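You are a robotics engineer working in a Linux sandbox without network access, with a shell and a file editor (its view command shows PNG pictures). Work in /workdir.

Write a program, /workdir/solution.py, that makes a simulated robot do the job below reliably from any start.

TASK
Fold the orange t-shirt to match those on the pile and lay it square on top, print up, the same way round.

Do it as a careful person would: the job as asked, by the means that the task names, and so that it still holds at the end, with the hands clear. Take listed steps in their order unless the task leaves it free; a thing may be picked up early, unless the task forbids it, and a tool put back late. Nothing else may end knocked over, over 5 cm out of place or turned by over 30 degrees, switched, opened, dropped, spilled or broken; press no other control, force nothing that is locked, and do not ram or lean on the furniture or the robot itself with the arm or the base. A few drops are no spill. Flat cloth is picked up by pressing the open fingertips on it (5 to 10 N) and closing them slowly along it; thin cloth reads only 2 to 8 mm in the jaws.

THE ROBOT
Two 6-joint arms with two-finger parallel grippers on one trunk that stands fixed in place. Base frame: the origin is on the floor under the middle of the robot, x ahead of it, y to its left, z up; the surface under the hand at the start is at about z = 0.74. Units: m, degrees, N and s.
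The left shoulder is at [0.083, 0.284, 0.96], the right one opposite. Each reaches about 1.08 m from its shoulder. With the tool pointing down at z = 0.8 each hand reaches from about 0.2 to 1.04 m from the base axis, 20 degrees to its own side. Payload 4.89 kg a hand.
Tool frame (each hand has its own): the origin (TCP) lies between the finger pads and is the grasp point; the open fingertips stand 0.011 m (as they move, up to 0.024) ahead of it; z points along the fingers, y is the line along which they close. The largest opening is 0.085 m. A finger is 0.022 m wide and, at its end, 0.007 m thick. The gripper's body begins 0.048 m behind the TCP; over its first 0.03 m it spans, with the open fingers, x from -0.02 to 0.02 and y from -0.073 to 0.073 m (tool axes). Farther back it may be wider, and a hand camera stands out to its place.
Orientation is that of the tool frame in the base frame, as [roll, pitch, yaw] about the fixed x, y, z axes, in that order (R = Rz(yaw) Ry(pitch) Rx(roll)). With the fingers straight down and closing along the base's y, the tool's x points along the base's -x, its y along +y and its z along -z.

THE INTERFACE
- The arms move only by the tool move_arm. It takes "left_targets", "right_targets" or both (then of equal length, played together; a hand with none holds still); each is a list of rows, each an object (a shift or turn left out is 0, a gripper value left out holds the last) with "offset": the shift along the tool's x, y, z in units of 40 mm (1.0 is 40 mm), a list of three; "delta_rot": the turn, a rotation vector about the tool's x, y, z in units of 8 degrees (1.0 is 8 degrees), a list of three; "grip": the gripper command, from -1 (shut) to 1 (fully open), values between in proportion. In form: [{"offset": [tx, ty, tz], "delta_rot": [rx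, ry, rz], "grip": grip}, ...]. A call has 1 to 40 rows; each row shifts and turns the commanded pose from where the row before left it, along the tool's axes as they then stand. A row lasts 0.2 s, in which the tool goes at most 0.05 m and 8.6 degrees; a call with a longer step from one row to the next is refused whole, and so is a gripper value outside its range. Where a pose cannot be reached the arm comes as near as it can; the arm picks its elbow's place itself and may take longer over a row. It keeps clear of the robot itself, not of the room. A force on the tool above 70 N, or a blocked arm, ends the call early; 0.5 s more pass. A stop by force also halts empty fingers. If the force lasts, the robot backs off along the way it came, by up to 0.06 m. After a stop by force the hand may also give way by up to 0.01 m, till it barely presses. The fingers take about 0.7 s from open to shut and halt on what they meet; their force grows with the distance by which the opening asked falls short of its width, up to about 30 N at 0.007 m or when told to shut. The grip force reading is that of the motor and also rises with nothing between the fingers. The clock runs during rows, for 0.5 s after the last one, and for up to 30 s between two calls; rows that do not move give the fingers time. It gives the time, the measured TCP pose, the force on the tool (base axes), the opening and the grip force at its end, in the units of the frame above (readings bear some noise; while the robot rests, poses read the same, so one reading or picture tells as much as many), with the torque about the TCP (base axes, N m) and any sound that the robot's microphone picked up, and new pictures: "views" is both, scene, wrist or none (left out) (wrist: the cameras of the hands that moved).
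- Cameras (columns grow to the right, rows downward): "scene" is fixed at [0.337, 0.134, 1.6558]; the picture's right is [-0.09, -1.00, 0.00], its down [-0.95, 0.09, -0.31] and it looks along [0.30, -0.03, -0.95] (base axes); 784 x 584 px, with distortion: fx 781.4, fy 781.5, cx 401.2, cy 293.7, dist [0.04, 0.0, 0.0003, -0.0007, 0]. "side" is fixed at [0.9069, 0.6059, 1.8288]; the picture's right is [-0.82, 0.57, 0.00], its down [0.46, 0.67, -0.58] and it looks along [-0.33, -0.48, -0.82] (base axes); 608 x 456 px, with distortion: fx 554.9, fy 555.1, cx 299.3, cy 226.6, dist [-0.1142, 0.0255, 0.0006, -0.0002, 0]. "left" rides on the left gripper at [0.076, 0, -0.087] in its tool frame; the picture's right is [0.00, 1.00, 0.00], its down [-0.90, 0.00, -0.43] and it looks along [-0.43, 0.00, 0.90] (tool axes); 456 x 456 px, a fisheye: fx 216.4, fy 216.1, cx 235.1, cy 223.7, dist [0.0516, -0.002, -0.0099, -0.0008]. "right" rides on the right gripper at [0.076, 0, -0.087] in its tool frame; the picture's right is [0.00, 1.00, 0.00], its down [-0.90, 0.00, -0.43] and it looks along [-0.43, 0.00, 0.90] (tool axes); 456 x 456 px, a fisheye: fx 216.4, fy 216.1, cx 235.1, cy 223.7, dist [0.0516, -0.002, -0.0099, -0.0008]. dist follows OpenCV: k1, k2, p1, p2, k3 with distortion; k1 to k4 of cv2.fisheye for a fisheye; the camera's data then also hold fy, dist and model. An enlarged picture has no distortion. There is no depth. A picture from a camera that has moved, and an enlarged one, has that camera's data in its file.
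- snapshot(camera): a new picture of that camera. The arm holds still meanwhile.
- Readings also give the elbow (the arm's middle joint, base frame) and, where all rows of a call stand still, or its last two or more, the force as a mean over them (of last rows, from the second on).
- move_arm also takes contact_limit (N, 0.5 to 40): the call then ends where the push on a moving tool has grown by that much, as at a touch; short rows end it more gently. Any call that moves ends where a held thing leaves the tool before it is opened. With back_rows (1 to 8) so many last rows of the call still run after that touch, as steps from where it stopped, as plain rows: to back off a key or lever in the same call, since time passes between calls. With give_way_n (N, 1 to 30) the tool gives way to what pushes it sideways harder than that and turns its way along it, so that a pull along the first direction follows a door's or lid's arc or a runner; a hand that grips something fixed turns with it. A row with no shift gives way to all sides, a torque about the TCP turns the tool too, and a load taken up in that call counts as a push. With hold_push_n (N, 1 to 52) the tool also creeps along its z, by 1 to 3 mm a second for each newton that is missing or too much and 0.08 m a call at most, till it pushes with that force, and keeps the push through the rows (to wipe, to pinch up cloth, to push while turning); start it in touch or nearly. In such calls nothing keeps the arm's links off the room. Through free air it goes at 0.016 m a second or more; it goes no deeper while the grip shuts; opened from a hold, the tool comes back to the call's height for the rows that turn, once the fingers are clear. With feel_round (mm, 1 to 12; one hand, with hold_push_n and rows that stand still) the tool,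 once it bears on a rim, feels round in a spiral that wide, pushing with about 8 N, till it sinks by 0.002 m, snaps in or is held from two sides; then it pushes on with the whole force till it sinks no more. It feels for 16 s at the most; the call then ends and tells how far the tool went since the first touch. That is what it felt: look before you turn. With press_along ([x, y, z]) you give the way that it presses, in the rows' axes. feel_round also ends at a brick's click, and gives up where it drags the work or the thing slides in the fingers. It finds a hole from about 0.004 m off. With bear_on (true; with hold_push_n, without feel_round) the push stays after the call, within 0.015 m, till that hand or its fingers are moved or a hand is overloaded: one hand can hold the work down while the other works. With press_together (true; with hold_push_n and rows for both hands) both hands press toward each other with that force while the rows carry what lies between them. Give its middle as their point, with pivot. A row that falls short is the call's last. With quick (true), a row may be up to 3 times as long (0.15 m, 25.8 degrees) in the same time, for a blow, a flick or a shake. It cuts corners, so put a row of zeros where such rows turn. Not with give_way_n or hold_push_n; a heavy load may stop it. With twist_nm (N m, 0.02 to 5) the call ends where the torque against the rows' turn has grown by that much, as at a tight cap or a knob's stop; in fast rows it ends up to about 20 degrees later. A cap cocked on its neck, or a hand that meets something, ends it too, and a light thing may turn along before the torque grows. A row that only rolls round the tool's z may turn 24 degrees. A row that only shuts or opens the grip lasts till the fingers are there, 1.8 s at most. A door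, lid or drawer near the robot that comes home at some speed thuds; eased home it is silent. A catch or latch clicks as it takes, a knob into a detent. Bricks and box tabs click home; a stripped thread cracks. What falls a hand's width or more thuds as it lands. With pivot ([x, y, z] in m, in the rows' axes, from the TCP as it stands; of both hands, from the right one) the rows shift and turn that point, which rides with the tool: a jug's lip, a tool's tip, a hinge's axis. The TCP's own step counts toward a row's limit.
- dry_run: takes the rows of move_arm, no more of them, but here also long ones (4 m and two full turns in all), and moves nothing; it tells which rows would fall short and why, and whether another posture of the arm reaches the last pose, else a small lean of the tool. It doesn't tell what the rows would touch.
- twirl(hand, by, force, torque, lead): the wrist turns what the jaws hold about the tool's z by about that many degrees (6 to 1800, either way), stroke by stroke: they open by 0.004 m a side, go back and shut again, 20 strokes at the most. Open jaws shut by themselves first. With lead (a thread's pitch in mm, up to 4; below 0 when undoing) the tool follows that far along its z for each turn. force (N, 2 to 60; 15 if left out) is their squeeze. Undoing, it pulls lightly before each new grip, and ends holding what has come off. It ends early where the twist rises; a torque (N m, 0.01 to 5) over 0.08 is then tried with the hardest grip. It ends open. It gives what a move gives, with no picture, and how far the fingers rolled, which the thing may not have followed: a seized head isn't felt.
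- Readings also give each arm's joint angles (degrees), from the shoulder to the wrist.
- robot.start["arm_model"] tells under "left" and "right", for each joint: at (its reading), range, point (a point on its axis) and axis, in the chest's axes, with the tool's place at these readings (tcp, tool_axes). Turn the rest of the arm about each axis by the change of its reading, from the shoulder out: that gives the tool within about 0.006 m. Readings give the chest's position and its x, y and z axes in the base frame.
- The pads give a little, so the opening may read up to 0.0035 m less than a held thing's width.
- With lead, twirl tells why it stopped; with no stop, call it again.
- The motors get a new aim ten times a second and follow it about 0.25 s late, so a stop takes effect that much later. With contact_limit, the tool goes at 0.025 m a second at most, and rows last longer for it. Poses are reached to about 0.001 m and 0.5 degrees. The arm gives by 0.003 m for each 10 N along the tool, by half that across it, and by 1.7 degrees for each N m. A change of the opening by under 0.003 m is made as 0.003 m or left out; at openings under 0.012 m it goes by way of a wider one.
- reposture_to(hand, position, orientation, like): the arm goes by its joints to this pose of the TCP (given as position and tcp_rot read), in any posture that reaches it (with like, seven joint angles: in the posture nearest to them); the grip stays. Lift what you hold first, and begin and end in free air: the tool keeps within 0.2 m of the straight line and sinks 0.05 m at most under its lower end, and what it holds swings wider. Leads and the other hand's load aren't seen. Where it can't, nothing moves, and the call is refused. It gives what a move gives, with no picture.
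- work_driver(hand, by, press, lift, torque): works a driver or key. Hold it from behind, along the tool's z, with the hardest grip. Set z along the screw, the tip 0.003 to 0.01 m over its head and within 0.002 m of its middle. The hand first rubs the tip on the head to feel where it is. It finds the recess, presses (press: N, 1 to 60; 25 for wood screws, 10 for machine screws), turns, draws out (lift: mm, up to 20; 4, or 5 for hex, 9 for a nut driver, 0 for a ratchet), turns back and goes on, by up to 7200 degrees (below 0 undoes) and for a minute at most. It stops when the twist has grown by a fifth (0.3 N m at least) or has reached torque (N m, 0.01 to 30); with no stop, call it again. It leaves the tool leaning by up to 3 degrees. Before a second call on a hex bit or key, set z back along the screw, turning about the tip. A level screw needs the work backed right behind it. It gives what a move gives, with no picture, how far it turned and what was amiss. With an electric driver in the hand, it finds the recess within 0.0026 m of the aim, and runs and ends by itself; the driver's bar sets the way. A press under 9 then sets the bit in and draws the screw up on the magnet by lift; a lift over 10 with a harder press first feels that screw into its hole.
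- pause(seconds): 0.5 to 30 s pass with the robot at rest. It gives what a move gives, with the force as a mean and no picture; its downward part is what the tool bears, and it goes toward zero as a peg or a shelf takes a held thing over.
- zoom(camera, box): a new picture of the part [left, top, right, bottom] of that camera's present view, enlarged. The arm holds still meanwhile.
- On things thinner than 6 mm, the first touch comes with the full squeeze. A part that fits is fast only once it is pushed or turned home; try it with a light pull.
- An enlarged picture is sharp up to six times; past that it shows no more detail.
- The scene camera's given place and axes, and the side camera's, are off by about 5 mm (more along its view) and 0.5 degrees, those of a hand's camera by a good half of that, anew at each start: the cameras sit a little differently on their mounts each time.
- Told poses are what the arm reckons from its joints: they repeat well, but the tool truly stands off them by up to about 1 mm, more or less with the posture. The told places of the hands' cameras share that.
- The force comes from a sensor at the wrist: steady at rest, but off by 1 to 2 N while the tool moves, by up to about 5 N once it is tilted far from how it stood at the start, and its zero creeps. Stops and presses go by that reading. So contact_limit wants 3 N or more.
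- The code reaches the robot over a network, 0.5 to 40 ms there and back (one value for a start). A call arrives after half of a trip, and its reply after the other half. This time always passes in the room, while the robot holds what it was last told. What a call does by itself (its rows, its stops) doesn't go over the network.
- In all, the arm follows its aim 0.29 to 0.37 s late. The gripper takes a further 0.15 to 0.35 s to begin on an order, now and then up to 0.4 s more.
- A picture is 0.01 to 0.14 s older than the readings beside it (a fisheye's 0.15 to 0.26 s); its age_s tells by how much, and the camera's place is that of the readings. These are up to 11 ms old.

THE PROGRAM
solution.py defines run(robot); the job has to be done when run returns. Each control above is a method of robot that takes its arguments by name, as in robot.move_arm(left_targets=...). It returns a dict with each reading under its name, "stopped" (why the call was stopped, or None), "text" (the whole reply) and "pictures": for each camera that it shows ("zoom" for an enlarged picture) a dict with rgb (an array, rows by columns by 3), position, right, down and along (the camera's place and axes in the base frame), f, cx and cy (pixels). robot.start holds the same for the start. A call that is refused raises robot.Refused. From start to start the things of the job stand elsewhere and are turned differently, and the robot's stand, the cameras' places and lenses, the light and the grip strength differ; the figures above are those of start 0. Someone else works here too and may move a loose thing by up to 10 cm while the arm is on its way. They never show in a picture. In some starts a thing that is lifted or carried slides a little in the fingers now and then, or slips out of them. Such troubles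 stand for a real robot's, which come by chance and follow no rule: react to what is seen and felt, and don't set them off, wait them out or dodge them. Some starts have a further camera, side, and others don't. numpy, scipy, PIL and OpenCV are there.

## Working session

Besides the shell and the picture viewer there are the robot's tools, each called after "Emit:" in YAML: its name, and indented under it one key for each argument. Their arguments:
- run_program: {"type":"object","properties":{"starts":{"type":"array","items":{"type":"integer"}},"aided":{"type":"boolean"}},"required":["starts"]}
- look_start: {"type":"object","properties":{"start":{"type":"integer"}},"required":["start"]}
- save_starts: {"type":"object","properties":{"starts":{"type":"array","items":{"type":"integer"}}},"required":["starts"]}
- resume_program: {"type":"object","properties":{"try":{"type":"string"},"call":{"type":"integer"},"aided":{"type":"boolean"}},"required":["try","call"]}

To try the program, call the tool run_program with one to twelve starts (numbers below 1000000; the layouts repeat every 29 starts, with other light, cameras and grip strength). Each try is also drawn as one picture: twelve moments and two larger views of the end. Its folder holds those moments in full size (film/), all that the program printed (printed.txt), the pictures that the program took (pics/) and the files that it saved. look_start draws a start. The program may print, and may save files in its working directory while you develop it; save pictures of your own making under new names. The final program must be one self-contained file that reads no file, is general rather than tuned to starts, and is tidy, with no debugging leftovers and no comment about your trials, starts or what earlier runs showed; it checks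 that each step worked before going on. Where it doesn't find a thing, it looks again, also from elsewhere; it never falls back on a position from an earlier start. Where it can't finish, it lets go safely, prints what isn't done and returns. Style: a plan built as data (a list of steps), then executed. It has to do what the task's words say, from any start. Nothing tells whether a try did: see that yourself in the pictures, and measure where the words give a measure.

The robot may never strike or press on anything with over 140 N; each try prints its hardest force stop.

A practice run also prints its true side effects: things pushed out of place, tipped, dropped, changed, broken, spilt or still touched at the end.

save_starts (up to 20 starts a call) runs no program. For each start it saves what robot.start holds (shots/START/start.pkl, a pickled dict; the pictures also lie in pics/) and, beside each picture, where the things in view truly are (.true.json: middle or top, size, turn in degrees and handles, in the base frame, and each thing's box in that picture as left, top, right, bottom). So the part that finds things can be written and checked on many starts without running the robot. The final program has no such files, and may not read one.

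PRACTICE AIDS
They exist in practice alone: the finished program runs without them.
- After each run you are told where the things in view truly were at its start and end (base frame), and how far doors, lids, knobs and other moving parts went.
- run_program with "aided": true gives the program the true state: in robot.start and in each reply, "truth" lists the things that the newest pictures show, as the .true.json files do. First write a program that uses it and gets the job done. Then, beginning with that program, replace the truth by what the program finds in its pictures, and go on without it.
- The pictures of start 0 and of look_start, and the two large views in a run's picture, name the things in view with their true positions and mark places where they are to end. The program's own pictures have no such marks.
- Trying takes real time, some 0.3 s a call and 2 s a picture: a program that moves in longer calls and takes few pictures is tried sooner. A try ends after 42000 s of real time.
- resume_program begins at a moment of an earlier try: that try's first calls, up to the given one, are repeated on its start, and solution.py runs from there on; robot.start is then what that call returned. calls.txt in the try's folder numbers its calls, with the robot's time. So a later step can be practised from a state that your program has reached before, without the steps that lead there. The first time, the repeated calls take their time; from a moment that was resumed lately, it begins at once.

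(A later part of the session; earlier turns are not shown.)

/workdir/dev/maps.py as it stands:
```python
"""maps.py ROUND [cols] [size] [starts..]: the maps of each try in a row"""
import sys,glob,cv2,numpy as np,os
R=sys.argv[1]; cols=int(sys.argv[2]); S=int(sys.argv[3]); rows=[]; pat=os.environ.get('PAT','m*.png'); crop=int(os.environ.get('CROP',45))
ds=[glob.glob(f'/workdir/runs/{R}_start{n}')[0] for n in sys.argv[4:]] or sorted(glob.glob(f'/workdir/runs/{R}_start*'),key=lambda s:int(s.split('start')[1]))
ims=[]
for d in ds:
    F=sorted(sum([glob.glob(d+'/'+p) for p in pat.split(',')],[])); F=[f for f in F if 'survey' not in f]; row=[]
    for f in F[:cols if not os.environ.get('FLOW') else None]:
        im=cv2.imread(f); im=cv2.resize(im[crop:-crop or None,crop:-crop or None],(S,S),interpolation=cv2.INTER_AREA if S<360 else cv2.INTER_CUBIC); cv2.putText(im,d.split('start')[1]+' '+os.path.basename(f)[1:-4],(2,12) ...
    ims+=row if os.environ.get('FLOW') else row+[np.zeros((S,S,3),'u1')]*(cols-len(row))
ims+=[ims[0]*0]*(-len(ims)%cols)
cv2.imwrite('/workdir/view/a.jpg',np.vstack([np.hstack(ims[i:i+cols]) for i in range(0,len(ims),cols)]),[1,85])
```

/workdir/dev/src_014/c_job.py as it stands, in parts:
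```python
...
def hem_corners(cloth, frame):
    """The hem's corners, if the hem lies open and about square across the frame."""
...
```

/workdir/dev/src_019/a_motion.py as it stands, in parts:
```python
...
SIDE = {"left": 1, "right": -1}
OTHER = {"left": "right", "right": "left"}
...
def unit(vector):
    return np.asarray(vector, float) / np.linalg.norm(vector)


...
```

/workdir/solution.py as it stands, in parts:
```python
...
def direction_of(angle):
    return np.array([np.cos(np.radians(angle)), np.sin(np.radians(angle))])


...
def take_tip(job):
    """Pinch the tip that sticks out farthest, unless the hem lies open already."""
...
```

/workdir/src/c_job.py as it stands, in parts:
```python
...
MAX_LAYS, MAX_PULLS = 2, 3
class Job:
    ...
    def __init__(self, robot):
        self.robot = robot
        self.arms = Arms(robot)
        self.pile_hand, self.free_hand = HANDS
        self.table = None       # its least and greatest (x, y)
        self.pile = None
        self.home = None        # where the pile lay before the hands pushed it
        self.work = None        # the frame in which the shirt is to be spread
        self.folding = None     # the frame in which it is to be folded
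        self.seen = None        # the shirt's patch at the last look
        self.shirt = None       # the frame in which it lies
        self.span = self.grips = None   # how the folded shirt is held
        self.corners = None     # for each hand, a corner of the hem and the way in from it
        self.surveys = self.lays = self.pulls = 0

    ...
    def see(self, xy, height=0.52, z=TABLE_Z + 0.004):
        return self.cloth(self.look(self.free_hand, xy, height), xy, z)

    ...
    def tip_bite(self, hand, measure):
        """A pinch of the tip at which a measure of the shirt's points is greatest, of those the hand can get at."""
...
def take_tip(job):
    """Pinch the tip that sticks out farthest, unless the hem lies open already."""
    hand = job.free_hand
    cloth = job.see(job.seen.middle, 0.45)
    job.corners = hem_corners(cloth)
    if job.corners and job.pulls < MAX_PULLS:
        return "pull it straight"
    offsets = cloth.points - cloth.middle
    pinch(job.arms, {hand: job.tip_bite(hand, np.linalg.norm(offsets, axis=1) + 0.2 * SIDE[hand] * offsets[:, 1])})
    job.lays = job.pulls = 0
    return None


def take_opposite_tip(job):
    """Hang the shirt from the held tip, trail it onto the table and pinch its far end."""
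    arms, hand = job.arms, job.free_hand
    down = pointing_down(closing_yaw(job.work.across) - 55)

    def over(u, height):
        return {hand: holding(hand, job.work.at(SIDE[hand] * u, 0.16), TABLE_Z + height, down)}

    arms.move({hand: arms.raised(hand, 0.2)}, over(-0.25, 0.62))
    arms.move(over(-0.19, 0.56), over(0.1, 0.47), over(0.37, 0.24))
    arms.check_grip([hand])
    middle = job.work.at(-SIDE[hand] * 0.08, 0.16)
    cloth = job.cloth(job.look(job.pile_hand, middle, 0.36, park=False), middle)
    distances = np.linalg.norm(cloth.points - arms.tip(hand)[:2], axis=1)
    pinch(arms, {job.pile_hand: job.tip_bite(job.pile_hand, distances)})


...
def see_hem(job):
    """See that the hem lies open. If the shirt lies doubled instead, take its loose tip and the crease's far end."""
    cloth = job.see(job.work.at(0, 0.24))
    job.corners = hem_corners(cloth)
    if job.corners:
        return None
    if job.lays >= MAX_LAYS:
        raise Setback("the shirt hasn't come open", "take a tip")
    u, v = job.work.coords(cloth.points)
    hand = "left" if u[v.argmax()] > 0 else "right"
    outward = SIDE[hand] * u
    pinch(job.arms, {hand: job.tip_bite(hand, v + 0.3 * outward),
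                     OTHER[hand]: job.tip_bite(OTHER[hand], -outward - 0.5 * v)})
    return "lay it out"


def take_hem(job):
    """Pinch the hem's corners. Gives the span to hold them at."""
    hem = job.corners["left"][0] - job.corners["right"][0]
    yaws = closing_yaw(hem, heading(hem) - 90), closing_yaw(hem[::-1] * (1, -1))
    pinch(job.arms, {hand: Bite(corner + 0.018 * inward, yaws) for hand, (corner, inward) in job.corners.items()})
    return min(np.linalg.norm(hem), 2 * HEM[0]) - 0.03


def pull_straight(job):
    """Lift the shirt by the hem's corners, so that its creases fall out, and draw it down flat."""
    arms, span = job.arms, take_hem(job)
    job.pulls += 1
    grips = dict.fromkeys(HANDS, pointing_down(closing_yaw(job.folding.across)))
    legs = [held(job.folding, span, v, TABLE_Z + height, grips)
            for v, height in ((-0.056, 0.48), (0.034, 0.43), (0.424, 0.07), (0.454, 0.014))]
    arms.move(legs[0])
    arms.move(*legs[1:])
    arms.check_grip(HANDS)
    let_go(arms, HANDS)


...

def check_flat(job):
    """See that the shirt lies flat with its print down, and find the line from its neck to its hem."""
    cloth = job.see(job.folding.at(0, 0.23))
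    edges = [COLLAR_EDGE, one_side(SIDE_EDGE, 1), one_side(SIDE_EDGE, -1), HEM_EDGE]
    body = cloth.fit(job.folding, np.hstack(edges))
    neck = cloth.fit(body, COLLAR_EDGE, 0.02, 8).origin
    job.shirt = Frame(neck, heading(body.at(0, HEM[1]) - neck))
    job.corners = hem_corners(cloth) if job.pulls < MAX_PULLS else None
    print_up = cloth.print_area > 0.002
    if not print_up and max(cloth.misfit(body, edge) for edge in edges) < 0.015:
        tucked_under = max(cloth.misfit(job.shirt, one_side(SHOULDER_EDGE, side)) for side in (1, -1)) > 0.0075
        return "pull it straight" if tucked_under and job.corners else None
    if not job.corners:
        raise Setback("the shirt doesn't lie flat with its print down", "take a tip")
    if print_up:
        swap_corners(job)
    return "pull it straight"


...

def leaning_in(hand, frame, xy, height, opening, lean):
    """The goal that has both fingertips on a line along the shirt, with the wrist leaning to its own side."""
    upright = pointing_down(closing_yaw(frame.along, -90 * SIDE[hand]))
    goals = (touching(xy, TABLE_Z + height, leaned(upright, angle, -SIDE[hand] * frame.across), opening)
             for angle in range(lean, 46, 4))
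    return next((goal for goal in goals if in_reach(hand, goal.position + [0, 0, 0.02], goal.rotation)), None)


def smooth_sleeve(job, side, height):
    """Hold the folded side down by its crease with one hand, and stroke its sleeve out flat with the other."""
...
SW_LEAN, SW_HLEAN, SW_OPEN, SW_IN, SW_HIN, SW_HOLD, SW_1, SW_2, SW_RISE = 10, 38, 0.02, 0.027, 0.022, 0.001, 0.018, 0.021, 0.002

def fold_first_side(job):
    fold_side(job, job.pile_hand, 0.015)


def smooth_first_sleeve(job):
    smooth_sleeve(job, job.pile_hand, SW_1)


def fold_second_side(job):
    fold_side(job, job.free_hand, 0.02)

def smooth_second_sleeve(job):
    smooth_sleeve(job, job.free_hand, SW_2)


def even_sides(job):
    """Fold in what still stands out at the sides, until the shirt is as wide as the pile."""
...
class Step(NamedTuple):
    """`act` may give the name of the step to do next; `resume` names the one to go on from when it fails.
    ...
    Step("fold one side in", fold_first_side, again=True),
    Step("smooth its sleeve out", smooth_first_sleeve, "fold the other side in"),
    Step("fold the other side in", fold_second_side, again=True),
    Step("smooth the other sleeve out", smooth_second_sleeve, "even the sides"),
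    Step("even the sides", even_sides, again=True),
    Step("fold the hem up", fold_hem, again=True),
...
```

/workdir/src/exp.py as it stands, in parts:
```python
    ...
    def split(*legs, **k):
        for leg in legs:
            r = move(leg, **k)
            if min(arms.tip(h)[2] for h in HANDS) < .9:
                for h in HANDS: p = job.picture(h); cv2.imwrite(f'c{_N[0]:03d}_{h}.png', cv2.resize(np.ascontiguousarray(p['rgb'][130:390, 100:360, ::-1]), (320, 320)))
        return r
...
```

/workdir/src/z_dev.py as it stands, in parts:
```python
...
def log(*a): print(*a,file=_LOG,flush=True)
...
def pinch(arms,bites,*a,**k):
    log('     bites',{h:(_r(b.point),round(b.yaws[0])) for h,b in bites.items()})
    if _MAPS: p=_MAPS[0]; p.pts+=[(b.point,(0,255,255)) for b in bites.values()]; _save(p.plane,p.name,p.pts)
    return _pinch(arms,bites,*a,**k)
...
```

```bash
cd /workdir; cp -r src dev/src_029; python3 - <<'E'
import re
p='src/c_job.py'; s=open(p).read()
a=s.index('def leaning_in('); b=s.index('def fold_first_side(')
s=s[:a]+s[b:]
s=s.replace('''def smooth_first_sleeve(job):
    smooth_sleeve(job, job.pile_hand, SW_1)


''','').replace('''def smooth_second_sleeve(job):
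    smooth_sleeve(job, job.free_hand, SW_2)


''','').replace('''    Step("smooth its sleeve out", smooth_first_sleeve, "fold the other side in"),
''','').replace('''    Step("smooth the other sleeve out", smooth_second_sleeve, "even the sides"),
''','')
s=s.replace('''        self.surveys = self.lays''','''        self.sure_hand = None   # the hand that took the shirt's lowest tip, which is a cuff or a corner of the hem
        self.sure_tip = None    # where it has put that tip down
        self.surveys = self.lays''')
s=s.replace('''    """Pinch the tip that sticks out farthest, unless the hem lies open already."""
    hand = job.free_hand
    cloth = job.see(job.seen.middle, 0.45)
    job.corners = hem_corners(cloth)
    if job.corners and job.pulls < MAX_PULLS:
        return "pull it straight"
    offsets = cloth.points - cloth.middle
    pinch(job.arms, {hand: job.tip_bite(hand, np.linalg.norm(offsets, axis=1) + 0.2 * SIDE[hand] * offsets[:, 1])})
    job.lays = job.pulls = 0
    return None
''','''    """Pinch a tip that has hung lowest before, else the one that sticks out farthest; unless the hem lies open."""
    hand, sure_tip, job.sure_tip = job.free_hand, job.sure_tip, None
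    cloth = job.see(job.seen.middle, 0.45)
    job.corners = hem_corners(cloth)
    if job.corners and job.pulls < MAX_PULLS:
        return "pull it straight"
    offsets = cloth.points - cloth.middle
    preferred = (0, 0.2 * SIDE[hand]) if sure_tip is None else 3 * unit(sure_tip - cloth.middle)
    pinch(job.arms, {hand: job.tip_bite(hand, np.linalg.norm(offsets, axis=1) + offsets @ preferred)})
    job.lays = job.pulls = 0
    return None
''')
open(p,'w').write(s)
E
grep -n "sure_" src/c_job.py; cat dev/build.py; cat src/mess.py
```

```text
29:        self.sure_hand = None   # the hand that took the shirt's lowest tip, which is a cuff or a corner of the hem
30:        self.sure_tip = None    # where it has put that tip down
71:        self.pile = measure_pile(picture, gear, top)
205:    hand, sure_tip, job.sure_tip = job.free_hand, job.sure_tip, None
211:    preferred = (0, 0.2 * SIDE[hand]) if sure_tip is None else 3 * unit(sure_tip - cloth.middle)
566:    over_edge, sticking_out = measure_stack(picture, pile)
"""build.py OUT 'dict of start->variant' [extra files]"""
import sys,pickle,os
def source(variants,extra=()):
    K={}
    for n,v in variants.items():
        if n=='*': K[n]=v; continue
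        st=pickle.load(open(f'/workdir/shots/{n}/start.pkl','rb')); k=str(round(float(st['pictures']['scene']['position'][0]),4)); assert k not in K; K[k]={**variants.get('*',{}),**v}
    return ''.join(open(f'/workdir/src/{f}.py').read() for f in ('a_motion','b_sight','c_job',*extra,'z_dev'))+f'KEYS={K!r}\n'
if __name__=='__main__': open('/workdir/solution.py','w').write(source(eval(sys.argv[1]),sys.argv[2:]))


def mess(job):
    """dev: crumple the flat shirt and spread it again"""
    r=np.random.default_rng(int(job.robot.t*100)); h=job.free_hand; a=job.arms
    pinch_alone(a,h,Bite(job.shirt.at(r.uniform(-.12,.12),r.uniform(.1,.35)),(0,90)))
    c=job.work.at(0,.2)
    a.move({h:holding(h,c,TABLE_Z+.36,pointing_down(0))},{h:holding(h,c+r.uniform(-.05,.05,2),TABLE_Z+.05,pointing_down(r.uniform(-80,80)))})
    let_go(a,[h]); job.pulls=9
    return "take a tip"
```

```bash
cd /workdir; python3 - <<'E'
p='src/c_job.py'; s=open(p).read()
s=s.replace('''        self.sure_hand = None   # the hand that took the shirt's lowest tip, which is a cuff or a corner of the hem
        self.sure_tip = None    # where it has put that tip down
''','''        self.to_tip = None      # the way from the shirt's middle to a tip known to be a cuff or a hem's corner
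''')
s=s.replace('''    """Pinch a tip that has hung lowest before, else the one that sticks out farthest; unless the hem lies open."""
    hand, sure_tip, job.sure_tip = job.free_hand, job.sure_tip, None
''','''    """Pinch a known tip, else the one that sticks out farthest, unless the hem lies open already."""
    hand = job.free_hand
''')
s=s.replace('''    preferred = (0, 0.2 * SIDE[hand]) if sure_tip is None else 3 * unit(sure_tip - cloth.middle)
''','''    preferred = (0, 0.2 * SIDE[hand]) if job.to_tip is None else 3 * job.to_tip
''')
s=s.replace('''    job.lays = job.pulls = 0
    return None
''','''    job.lays = job.pulls = 0
    job.to_tip = None
    return None
''')
s=s.replace('''    if job.corners:
        return None
    if job.lays >= MAX_LAYS:''','''    if job.corners:
        job.to_tip = None
        return None
    if job.lays >= MAX_LAYS:''')
s=s.replace('''                     OTHER[hand]: job.tip_bite(OTHER[hand], -outward - 0.5 * v)})
''','''                     OTHER[hand]: job.tip_bite(OTHER[hand], -outward - 0.5 * v)})
    job.to_tip = unit(SIDE[hand] * job.work.across - 0.6 * job.work.along)
''')
s=s.replace('''    arms, span = job.arms, take_hem(job)
    job.pulls += 1
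''','''    job.pulls += 1
    arms, span = job.arms, take_hem(job)
''')
open(p,'w').write(s)
E
diff dev/src_019/c_job.py src/c_job.py; diff dev/src_019/b_sight.py src/b_sight.py; diff dev/src_019/a_motion.py src/a_motion.py
```

```text
28a29
>         self.to_tip = None      # the way from the shirt's middle to a tip known to be a cuff or a hem's corner
202c203
<     """Pinch the tip that sticks out farthest, unless the hem lies open already."""
---
>     """Pinch a known tip, else the one that sticks out farthest, unless the hem lies open already."""
209c210,211
<     pinch(job.arms, {hand: job.tip_bite(hand, np.linalg.norm(offsets, axis=1) + 0.2 * SIDE[hand] * offsets[:, 1])})
---
>     preferred = (0, 0.2 * SIDE[hand]) if job.to_tip is None else 3 * job.to_tip
>     pinch(job.arms, {hand: job.tip_bite(hand, np.linalg.norm(offsets, axis=1) + offsets @ preferred)})
210a213
>     job.to_tip = None
254a258
>         job.to_tip = None
262a267
>     job.to_tip = unit(SIDE[hand] * job.work.across - 0.6 * job.work.along)
276d280
<     arms, span = job.arms, take_hem(job)
277a282
>     arms, span = job.arms, take_hem(job)
306a312,314
>     neck = cloth.fit(body, COLLAR_EDGE, 0.02, 8).origin
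>     job.shirt = Frame(neck, heading(body.at(0, HEM[1]) - neck))
>     job.corners = hem_corners(cloth) if job.pulls < MAX_PULLS else None
309,313c317,319
<         neck = cloth.fit(body, COLLAR_EDGE, 0.02, 8).origin
<         job.shirt = Frame(neck, heading(body.at(0, HEM[1]) - neck))
<         return None
<     job.corners = hem_corners(cloth)
<     if not job.corners or job.pulls >= MAX_PULLS:
---
>         tucked_under = max(cloth.misfit(job.shirt, one_side(SHOULDER_EDGE, side)) for side in (1, -1)) > 0.0075
>         return "pull it straight" if tucked_under and job.corners else None
>     if not job.corners:
19a20
> SHOULDER_EDGE = outline((0.14, 0.041), (0.18, 0.06))
```

```bash
cd /workdir; cat > src/bad.py <<'E'


def bad_tip(job):
    if not hasattr(job,'did'):
        job.did=1; job.to_tip=direction_of(V['dir'])
    return take_tip(job)
E
python3 dev/build.py "{'*':dict(setbacks=4,tmax=300,take_tip='bad_tip',stop='fold_first_side',dir=0), **{n:dict(dir=30*i+10) for i,n in enumerate((2,8,11,13,14,15,17,19,22,24,26,28))}}" bad; python3 -c "import ast;ast.parse(open('solution.py').read())"; tail -1 solution.py | cut -c1-300
```

```text
KEYS={'*': {'setbacks': 4, 'tmax': 300, 'take_tip': 'bad_tip', 'stop': 'fold_first_side', 'dir': 0}, '0.7512': {'setbacks': 4, 'tmax': 300, 'take_tip': 'bad_tip', 'stop': 'fold_first_side', 'dir': 10}, '0.3666': {'setbacks': 4, 'tmax': 300, 'take_tip': 'bad_tip', 'stop': 'fold_first_side', 'dir': 40
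```

Emit:
run_program:
  starts: [2,8,11,13,14,15,17,19,22,24,26,28]
  aided: true

```text
start 2: the program ran to its end; ended at 171 s after 79 calls; force stops 0; side effects: none; picture: runs/030_start2/film.png
truly, at the start (base frame, m): orange t-shirt middle [0.691, -0.075, 0.766], its own corners (two of the hem, then the upper outer ends) [[0.631, -0.078, 0.746], [0.672, -0.043, 0.742], [0.688, -0.11, 0.741], [0.739, 0.063, 0.747]], the middle of its top edge [0.742, -0.053, 0.742], 20% lying open; folded orange t-shirt middle [0.795, -0.507, 0.792], turned -95.0 degrees; folded orange t-shirt middle [0.799, -0.505, 0.771], turned -94.0 degrees; folded orange t-shirt middle [0.793, -0.513, 0.75], turned -97.0 degrees
truly, at the end (base frame, m): orange t-shirt middle [0.745, 0.012, 0.745], its own corners (two of the hem, then the upper outer ends) [[0.99, 0.175, 0.743], [0.993, -0.133, 0.748], [0.656, -0.149, 0.741], [0.64, 0.177, 0.741]], the middle of its top edge [0.53, 0.0, 0.742], 88% lying open
Couldn't see that the hem lies open: the shirt hasn't come open.

start 8: the program ran to its end; ended at 237 s after 111 calls; force stops 0; side effects: none; picture: runs/030_start8/film.png
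truly, at the start (base frame, m): orange t-shirt middle [0.7, -0.035, 0.766], its own corners (two of the hem, then the upper outer ends) [[0.643, -0.049, 0.746], [0.676, -0.007, 0.742], [0.705, -0.069, 0.741], [0.72, 0.11, 0.747]], the middle of its top edge [0.746, -0.002, 0.742], 21% lying open; folded orange t-shirt middle [0.741, -0.305, 0.792], turned -111.0 degrees; folded orange t-shirt middle [0.747, -0.304, 0.771], turned -109.0 degrees; folded orange t-shirt middle [0.74, -0.306, 0.75], turned -112.0 degrees
truly, at the end (base frame, m): orange t-shirt middle [0.694, 0.155, 0.745], its own corners (two of the hem, then the upper outer ends) [[0.945, 0.331, 0.742], [0.948, -0.012, 0.749], [0.607, -0.05, 0.741], [0.589, 0.34, 0.753]], the middle of its top edge [0.475, 0.157, 0.742], 93% lying open
Couldn't see that it lies flat: the shirt doesn't lie flat with its print down.

start 11: the program ran to its end; ended at 73 s after 37 calls; force stops 0; side effects: none; picture: runs/030_start11/film.png
truly, at the start (base frame, m): orange t-shirt middle [0.756, 0.066, 0.766], its own corners (two of the hem, then the upper outer ends) [[0.696, 0.067, 0.746], [0.739, 0.099, 0.742], [0.752, 0.031, 0.741], [0.814, 0.2, 0.747]], the middle of its top edge [0.808, 0.085, 0.742], 20% lying open; folded orange t-shirt middle [0.758, -0.233, 0.792], turned -89.0 degrees; folded orange t-shirt middle [0.766, -0.226, 0.771], turned -88.0 degrees; folded orange t-shirt middle [0.757, -0.234, 0.75], turned -91.0 degrees
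truly, at the end (base frame, m): orange t-shirt middle [0.701, 0.194, 0.744], its own corners (two of the hem, then the upper outer ends) [[0.957, 0.353, 0.754], [0.95, 0.022, 0.753], [0.601, 0.004, 0.741], [0.593, 0.351, 0.741]], the middle of its top edge [0.48, 0.204, 0.742], 93% lying open

start 13: the program ran to its end; ended at 94 s after 48 calls; force stops 0; side effects: none; picture: runs/030_start13/film.png
truly, at the start (base frame, m): orange t-shirt middle [0.755, -0.04, 0.766], its own corners (two of the hem, then the upper outer ends) [[0.815, -0.031, 0.746], [0.777, -0.07, 0.742], [0.754, -0.005, 0.741], [0.72, -0.182, 0.747]], the middle of its top edge [0.707, -0.067, 0.742], 20% lying open; folded orange t-shirt middle [0.657, 0.411, 0.792], turned 86.0 degrees; folded orange t-shirt middle [0.653, 0.408, 0.771], turned 87.0 degrees; folded orange t-shirt middle [0.659, 0.416, 0.75], turned 85.0 degrees
truly, at the end (base frame, m): orange t-shirt middle [0.576, -0.016, 0.745], its own corners (two of the hem, then the upper outer ends) [[0.327, -0.169, 0.755], [0.324, 0.149, 0.744], [0.677, 0.163, 0.741], [0.729, -0.147, 0.755]], the middle of its top edge [0.794, -0.025, 0.742], 88% lying open; folded orange t-shirt middle [0.657, 0.411, 0.792], turned 86.0 degrees; folded orange t-shirt middle [0.653, 0.408, 0.771], turned 87.0 degrees

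start 14: the program ran to its end; ended at 69 s after 38 calls; force stops 0; side effects: none; picture: runs/030_start14/film.png
truly, at the start (base frame, m): orange t-shirt middle [0.765, -0.073, 0.766], its own corners (two of the hem, then the upper outer ends) [[0.722, -0.114, 0.746], [0.73, -0.061, 0.742], [0.787, -0.1, 0.741], [0.711, 0.063, 0.747]], the middle of its top edge [0.789, -0.022, 0.742], 20% lying open; folded orange t-shirt middle [0.775, -0.397, 0.792], turned -74.0 degrees; folded orange t-shirt middle [0.78, -0.387, 0.771], turned -72.0 degrees; folded orange t-shirt middle [0.777, -0.392, 0.75], turned -75.0 degrees
truly, at the end (base frame, m): orange t-shirt middle [0.751, 0.02, 0.744], its own corners (two of the hem, then the upper outer ends) [[1.007, 0.184, 0.742], [0.99, -0.138, 0.744], [0.645, -0.155, 0.741], [0.636, 0.185, 0.741]], the middle of its top edge [0.532, 0.031, 0.742], 93% lying open

start 15: the program ran to its end; ended at 303 s after 143 calls; force stops 0; side effects: none; picture: runs/030_start15/film.png
truly, at the start (base frame, m): orange t-shirt middle [0.747, 0.092, 0.766], its own corners (two of the hem, then the upper outer ends) [[0.689, 0.077, 0.746], [0.721, 0.12, 0.742], [0.752, 0.058, 0.741], [0.765, 0.237, 0.747]], the middle of its top edge [0.792, 0.125, 0.742], 20% lying open; folded orange t-shirt middle [0.739, -0.34, 0.792], turned -104.0 degrees; folded orange t-shirt middle [0.744, -0.344, 0.771], turned -103.0 degrees; folded orange t-shirt middle [0.737, -0.346, 0.75], turned -106.0 degrees
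truly, at the end (base frame, m): orange t-shirt middle [0.799, 0.086, 0.746], its own corners (two of the hem, then the upper outer ends) [[0.954, 0.247, 0.761], [0.965, -0.062, 0.768], [0.695, -0.139, 0.747], [0.647, 0.252, 0.761]], the middle of its top edge [0.584, 0.072, 0.742], 80% lying open; folded orange t-shirt middle [0.744, -0.344, 0.771], turned -103.0 degrees; folded orange t-shirt middle [0.739, -0.34, 0.792], turned -104.0 degrees; folded orange t-shirt middle [0.737, -0.346, 0.75], turned -106.0 degrees
Couldn't see that the hem lies open: the shirt hasn't come open.
Couldn't see that the hem lies open: the shirt hasn't come open.

start 17: the program ran to its end; ended at 306 s after 144 calls; force stops 0; side effects: show tee is still touched; picture: runs/030_start17/film.png
truly, at the start (base frame, m): orange t-shirt middle [0.568, -0.011, 0.766], its own corners (two of the hem, then the upper outer ends) [[0.509, -0.018, 0.746], [0.547, 0.02, 0.742], [0.569, -0.046, 0.741], [0.607, 0.13, 0.747]], the middle of its top edge [0.617, 0.015, 0.742], 20% lying open; folded orange t-shirt middle [0.511, -0.285, 0.792], turned -77.0 degrees; folded orange t-shirt middle [0.517, -0.274, 0.771], turned -76.0 degrees; folded orange t-shirt middle [0.513, -0.281, 0.75], turned -79.0 degrees
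truly, at the end (base frame, m): orange t-shirt middle [0.618, 0.411, 0.79], its own corners (two of the hem, then the upper outer ends) [[0.7, 0.446, 0.742], [0.694, 0.548, 0.986], [0.586, 0.381, 0.764], [0.557, 0.198, 0.756]], the middle of its top edge [0.594, 0.402, 0.741], 27% lying open
Couldn't see that the hem lies open: the shirt hasn't come open.
Couldn't see that it lies flat: stopped in row 14 (left hand): the arm was blocked (arm near the other arm); the commanded pose is now the measured one.
Couldn't see that the hem lies open: the shirt hasn't come open.

start 19: the program ran to its end; ended at 100 s after 48 calls; force stops 0; side effects: none; picture: runs/030_start19/film.png
truly, at the start (base frame, m): orange t-shirt middle [0.724, -0.078, 0.766], its own corners (two of the hem, then the upper outer ends) [[0.784, -0.075, 0.746], [0.743, -0.11, 0.742], [0.727, -0.043, 0.741], [0.675, -0.216, 0.747]], the middle of its top edge [0.673, -0.1, 0.742], 21% lying open; folded orange t-shirt middle [0.684, 0.288, 0.792], turned 83.0 degrees; folded orange t-shirt middle [0.679, 0.288, 0.771], turned 84.0 degrees; folded orange t-shirt middle [0.685, 0.295, 0.75], turned 82.0 degrees
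truly, at the end (base frame, m): orange t-shirt middle [0.559, -0.124, 0.745], its own corners (two of the hem, then the upper outer ends) [[0.273, -0.179, 0.742], [0.383, 0.125, 0.753], [0.687, 0.013, 0.741], [0.586, -0.309, 0.744]], the middle of its top edge [0.765, -0.204, 0.742], 92% lying open

start 22: the program ran to its end; ended at 92 s after 49 calls; force stops 0; side effects: none; picture: runs/030_start22/film.png
truly, at the start (base frame, m): orange t-shirt middle [0.744, -0.046, 0.766], its own corners (two of the hem, then the upper outer ends) [[0.8, -0.025, 0.746], [0.771, -0.071, 0.742], [0.735, -0.012, 0.741], [0.739, -0.192, 0.747]], the middle of its top edge [0.702, -0.082, 0.742], 21% lying open; folded orange t-shirt middle [0.72, 0.418, 0.792], turned 113.0 degrees; folded orange t-shirt middle [0.717, 0.412, 0.771], turned 114.0 degrees
truly, at the end (base frame, m): orange t-shirt middle [0.58, -0.024, 0.745], its own corners (two of the hem, then the upper outer ends) [[0.329, -0.183, 0.742], [0.331, 0.147, 0.752], [0.657, 0.151, 0.741], [0.668, -0.172, 0.746]], the middle of its top edge [0.801, -0.024, 0.742], 89% lying open

start 24: the program ran to its end; ended at 240 s after 112 calls; force stops 0; side effects: none; picture: runs/030_start24/film.png
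truly, at the start (base frame, m): orange t-shirt middle [0.631, 0.002, 0.766], its own corners (two of the hem, then the upper outer ends) [[0.571, 0.003, 0.746], [0.614, 0.035, 0.742], [0.627, -0.033, 0.741], [0.688, 0.136, 0.747]], the middle of its top edge [0.683, 0.021, 0.742], 21% lying open; folded orange t-shirt middle [0.591, -0.357, 0.792], turned -76.0 degrees; folded orange t-shirt middle [0.596, -0.346, 0.771], turned -75.0 degrees; folded orange t-shirt middle [0.593, -0.353, 0.75], turned -78.0 degrees
truly, at the end (base frame, m): orange t-shirt middle [0.604, 0.082, 0.745], its own corners (two of the hem, then the upper outer ends) [[0.852, 0.251, 0.742], [0.862, -0.082, 0.751], [0.518, -0.109, 0.741], [0.5, 0.259, 0.741]], the middle of its top edge [0.386, 0.082, 0.742], 91% lying open; folded orange t-shirt middle [0.591, -0.357, 0.792], turned -76.0 degrees; folded orange t-shirt middle [0.596, -0.346, 0.771], turned -75.0 degrees
Couldn't see that it lies flat: the shirt doesn't lie flat with its print down.

start 26: the program ran to its end; ended at 211 s after 102 calls; force stops 0; side effects: none; picture: runs/030_start26/film.png
truly, at the start (base frame, m): orange t-shirt middle [0.556, 0.1, 0.766], its own corners (two of the hem, then the upper outer ends) [[0.51, 0.061, 0.746], [0.521, 0.114, 0.742], [0.575, 0.071, 0.741], [0.511, 0.239, 0.747]], the middle of its top edge [0.583, 0.148, 0.742], 20% lying open; folded orange t-shirt middle [0.593, -0.257, 0.792], turned -64.0 degrees; folded orange t-shirt middle [0.596, -0.251, 0.771], turned -63.0 degrees; folded orange t-shirt middle [0.594, -0.259, 0.75], turned -66.0 degrees
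truly, at the end (base frame, m): orange t-shirt middle [0.577, 0.129, 0.745], its own corners (two of the hem, then the upper outer ends) [[0.87, 0.218, 0.742], [0.764, -0.106, 0.752], [0.455, -0.034, 0.743], [0.498, 0.368, 0.757]], the middle of its top edge [0.367, 0.197, 0.742], 92% lying open
Couldn't see that it lies flat: the shirt doesn't lie flat with its print down.

start 28: the program ran to its end; ended at 242 s after 112 calls; force stops 0; side effects: none; picture: runs/030_start28/film.png
truly, at the start (base frame, m): orange t-shirt middle [0.662, 0.147, 0.766], its own corners (two of the hem, then the upper outer ends) [[0.603, 0.136, 0.746], [0.639, 0.176, 0.742], [0.665, 0.112, 0.741], [0.691, 0.29, 0.747]], the middle of its top edge [0.709, 0.176, 0.742], 20% lying open; folded orange t-shirt middle [0.653, -0.3, 0.792], turned -83.0 degrees; folded orange t-shirt middle [0.66, -0.289, 0.771], turned -82.0 degrees; folded orange t-shirt middle [0.655, -0.297, 0.75], turned -85.0 degrees
truly, at the end (base frame, m): orange t-shirt middle [0.647, 0.127, 0.745], its own corners (two of the hem, then the upper outer ends) [[0.894, 0.291, 0.742], [0.899, -0.042, 0.747], [0.552, -0.042, 0.741], [0.566, 0.297, 0.743]], the middle of its top edge [0.428, 0.126, 0.742], 90% lying open
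Couldn't see that the hem lies open: the shirt hasn't come open.
Couldn't see that the hem lies open: the shirt hasn't come open.
```

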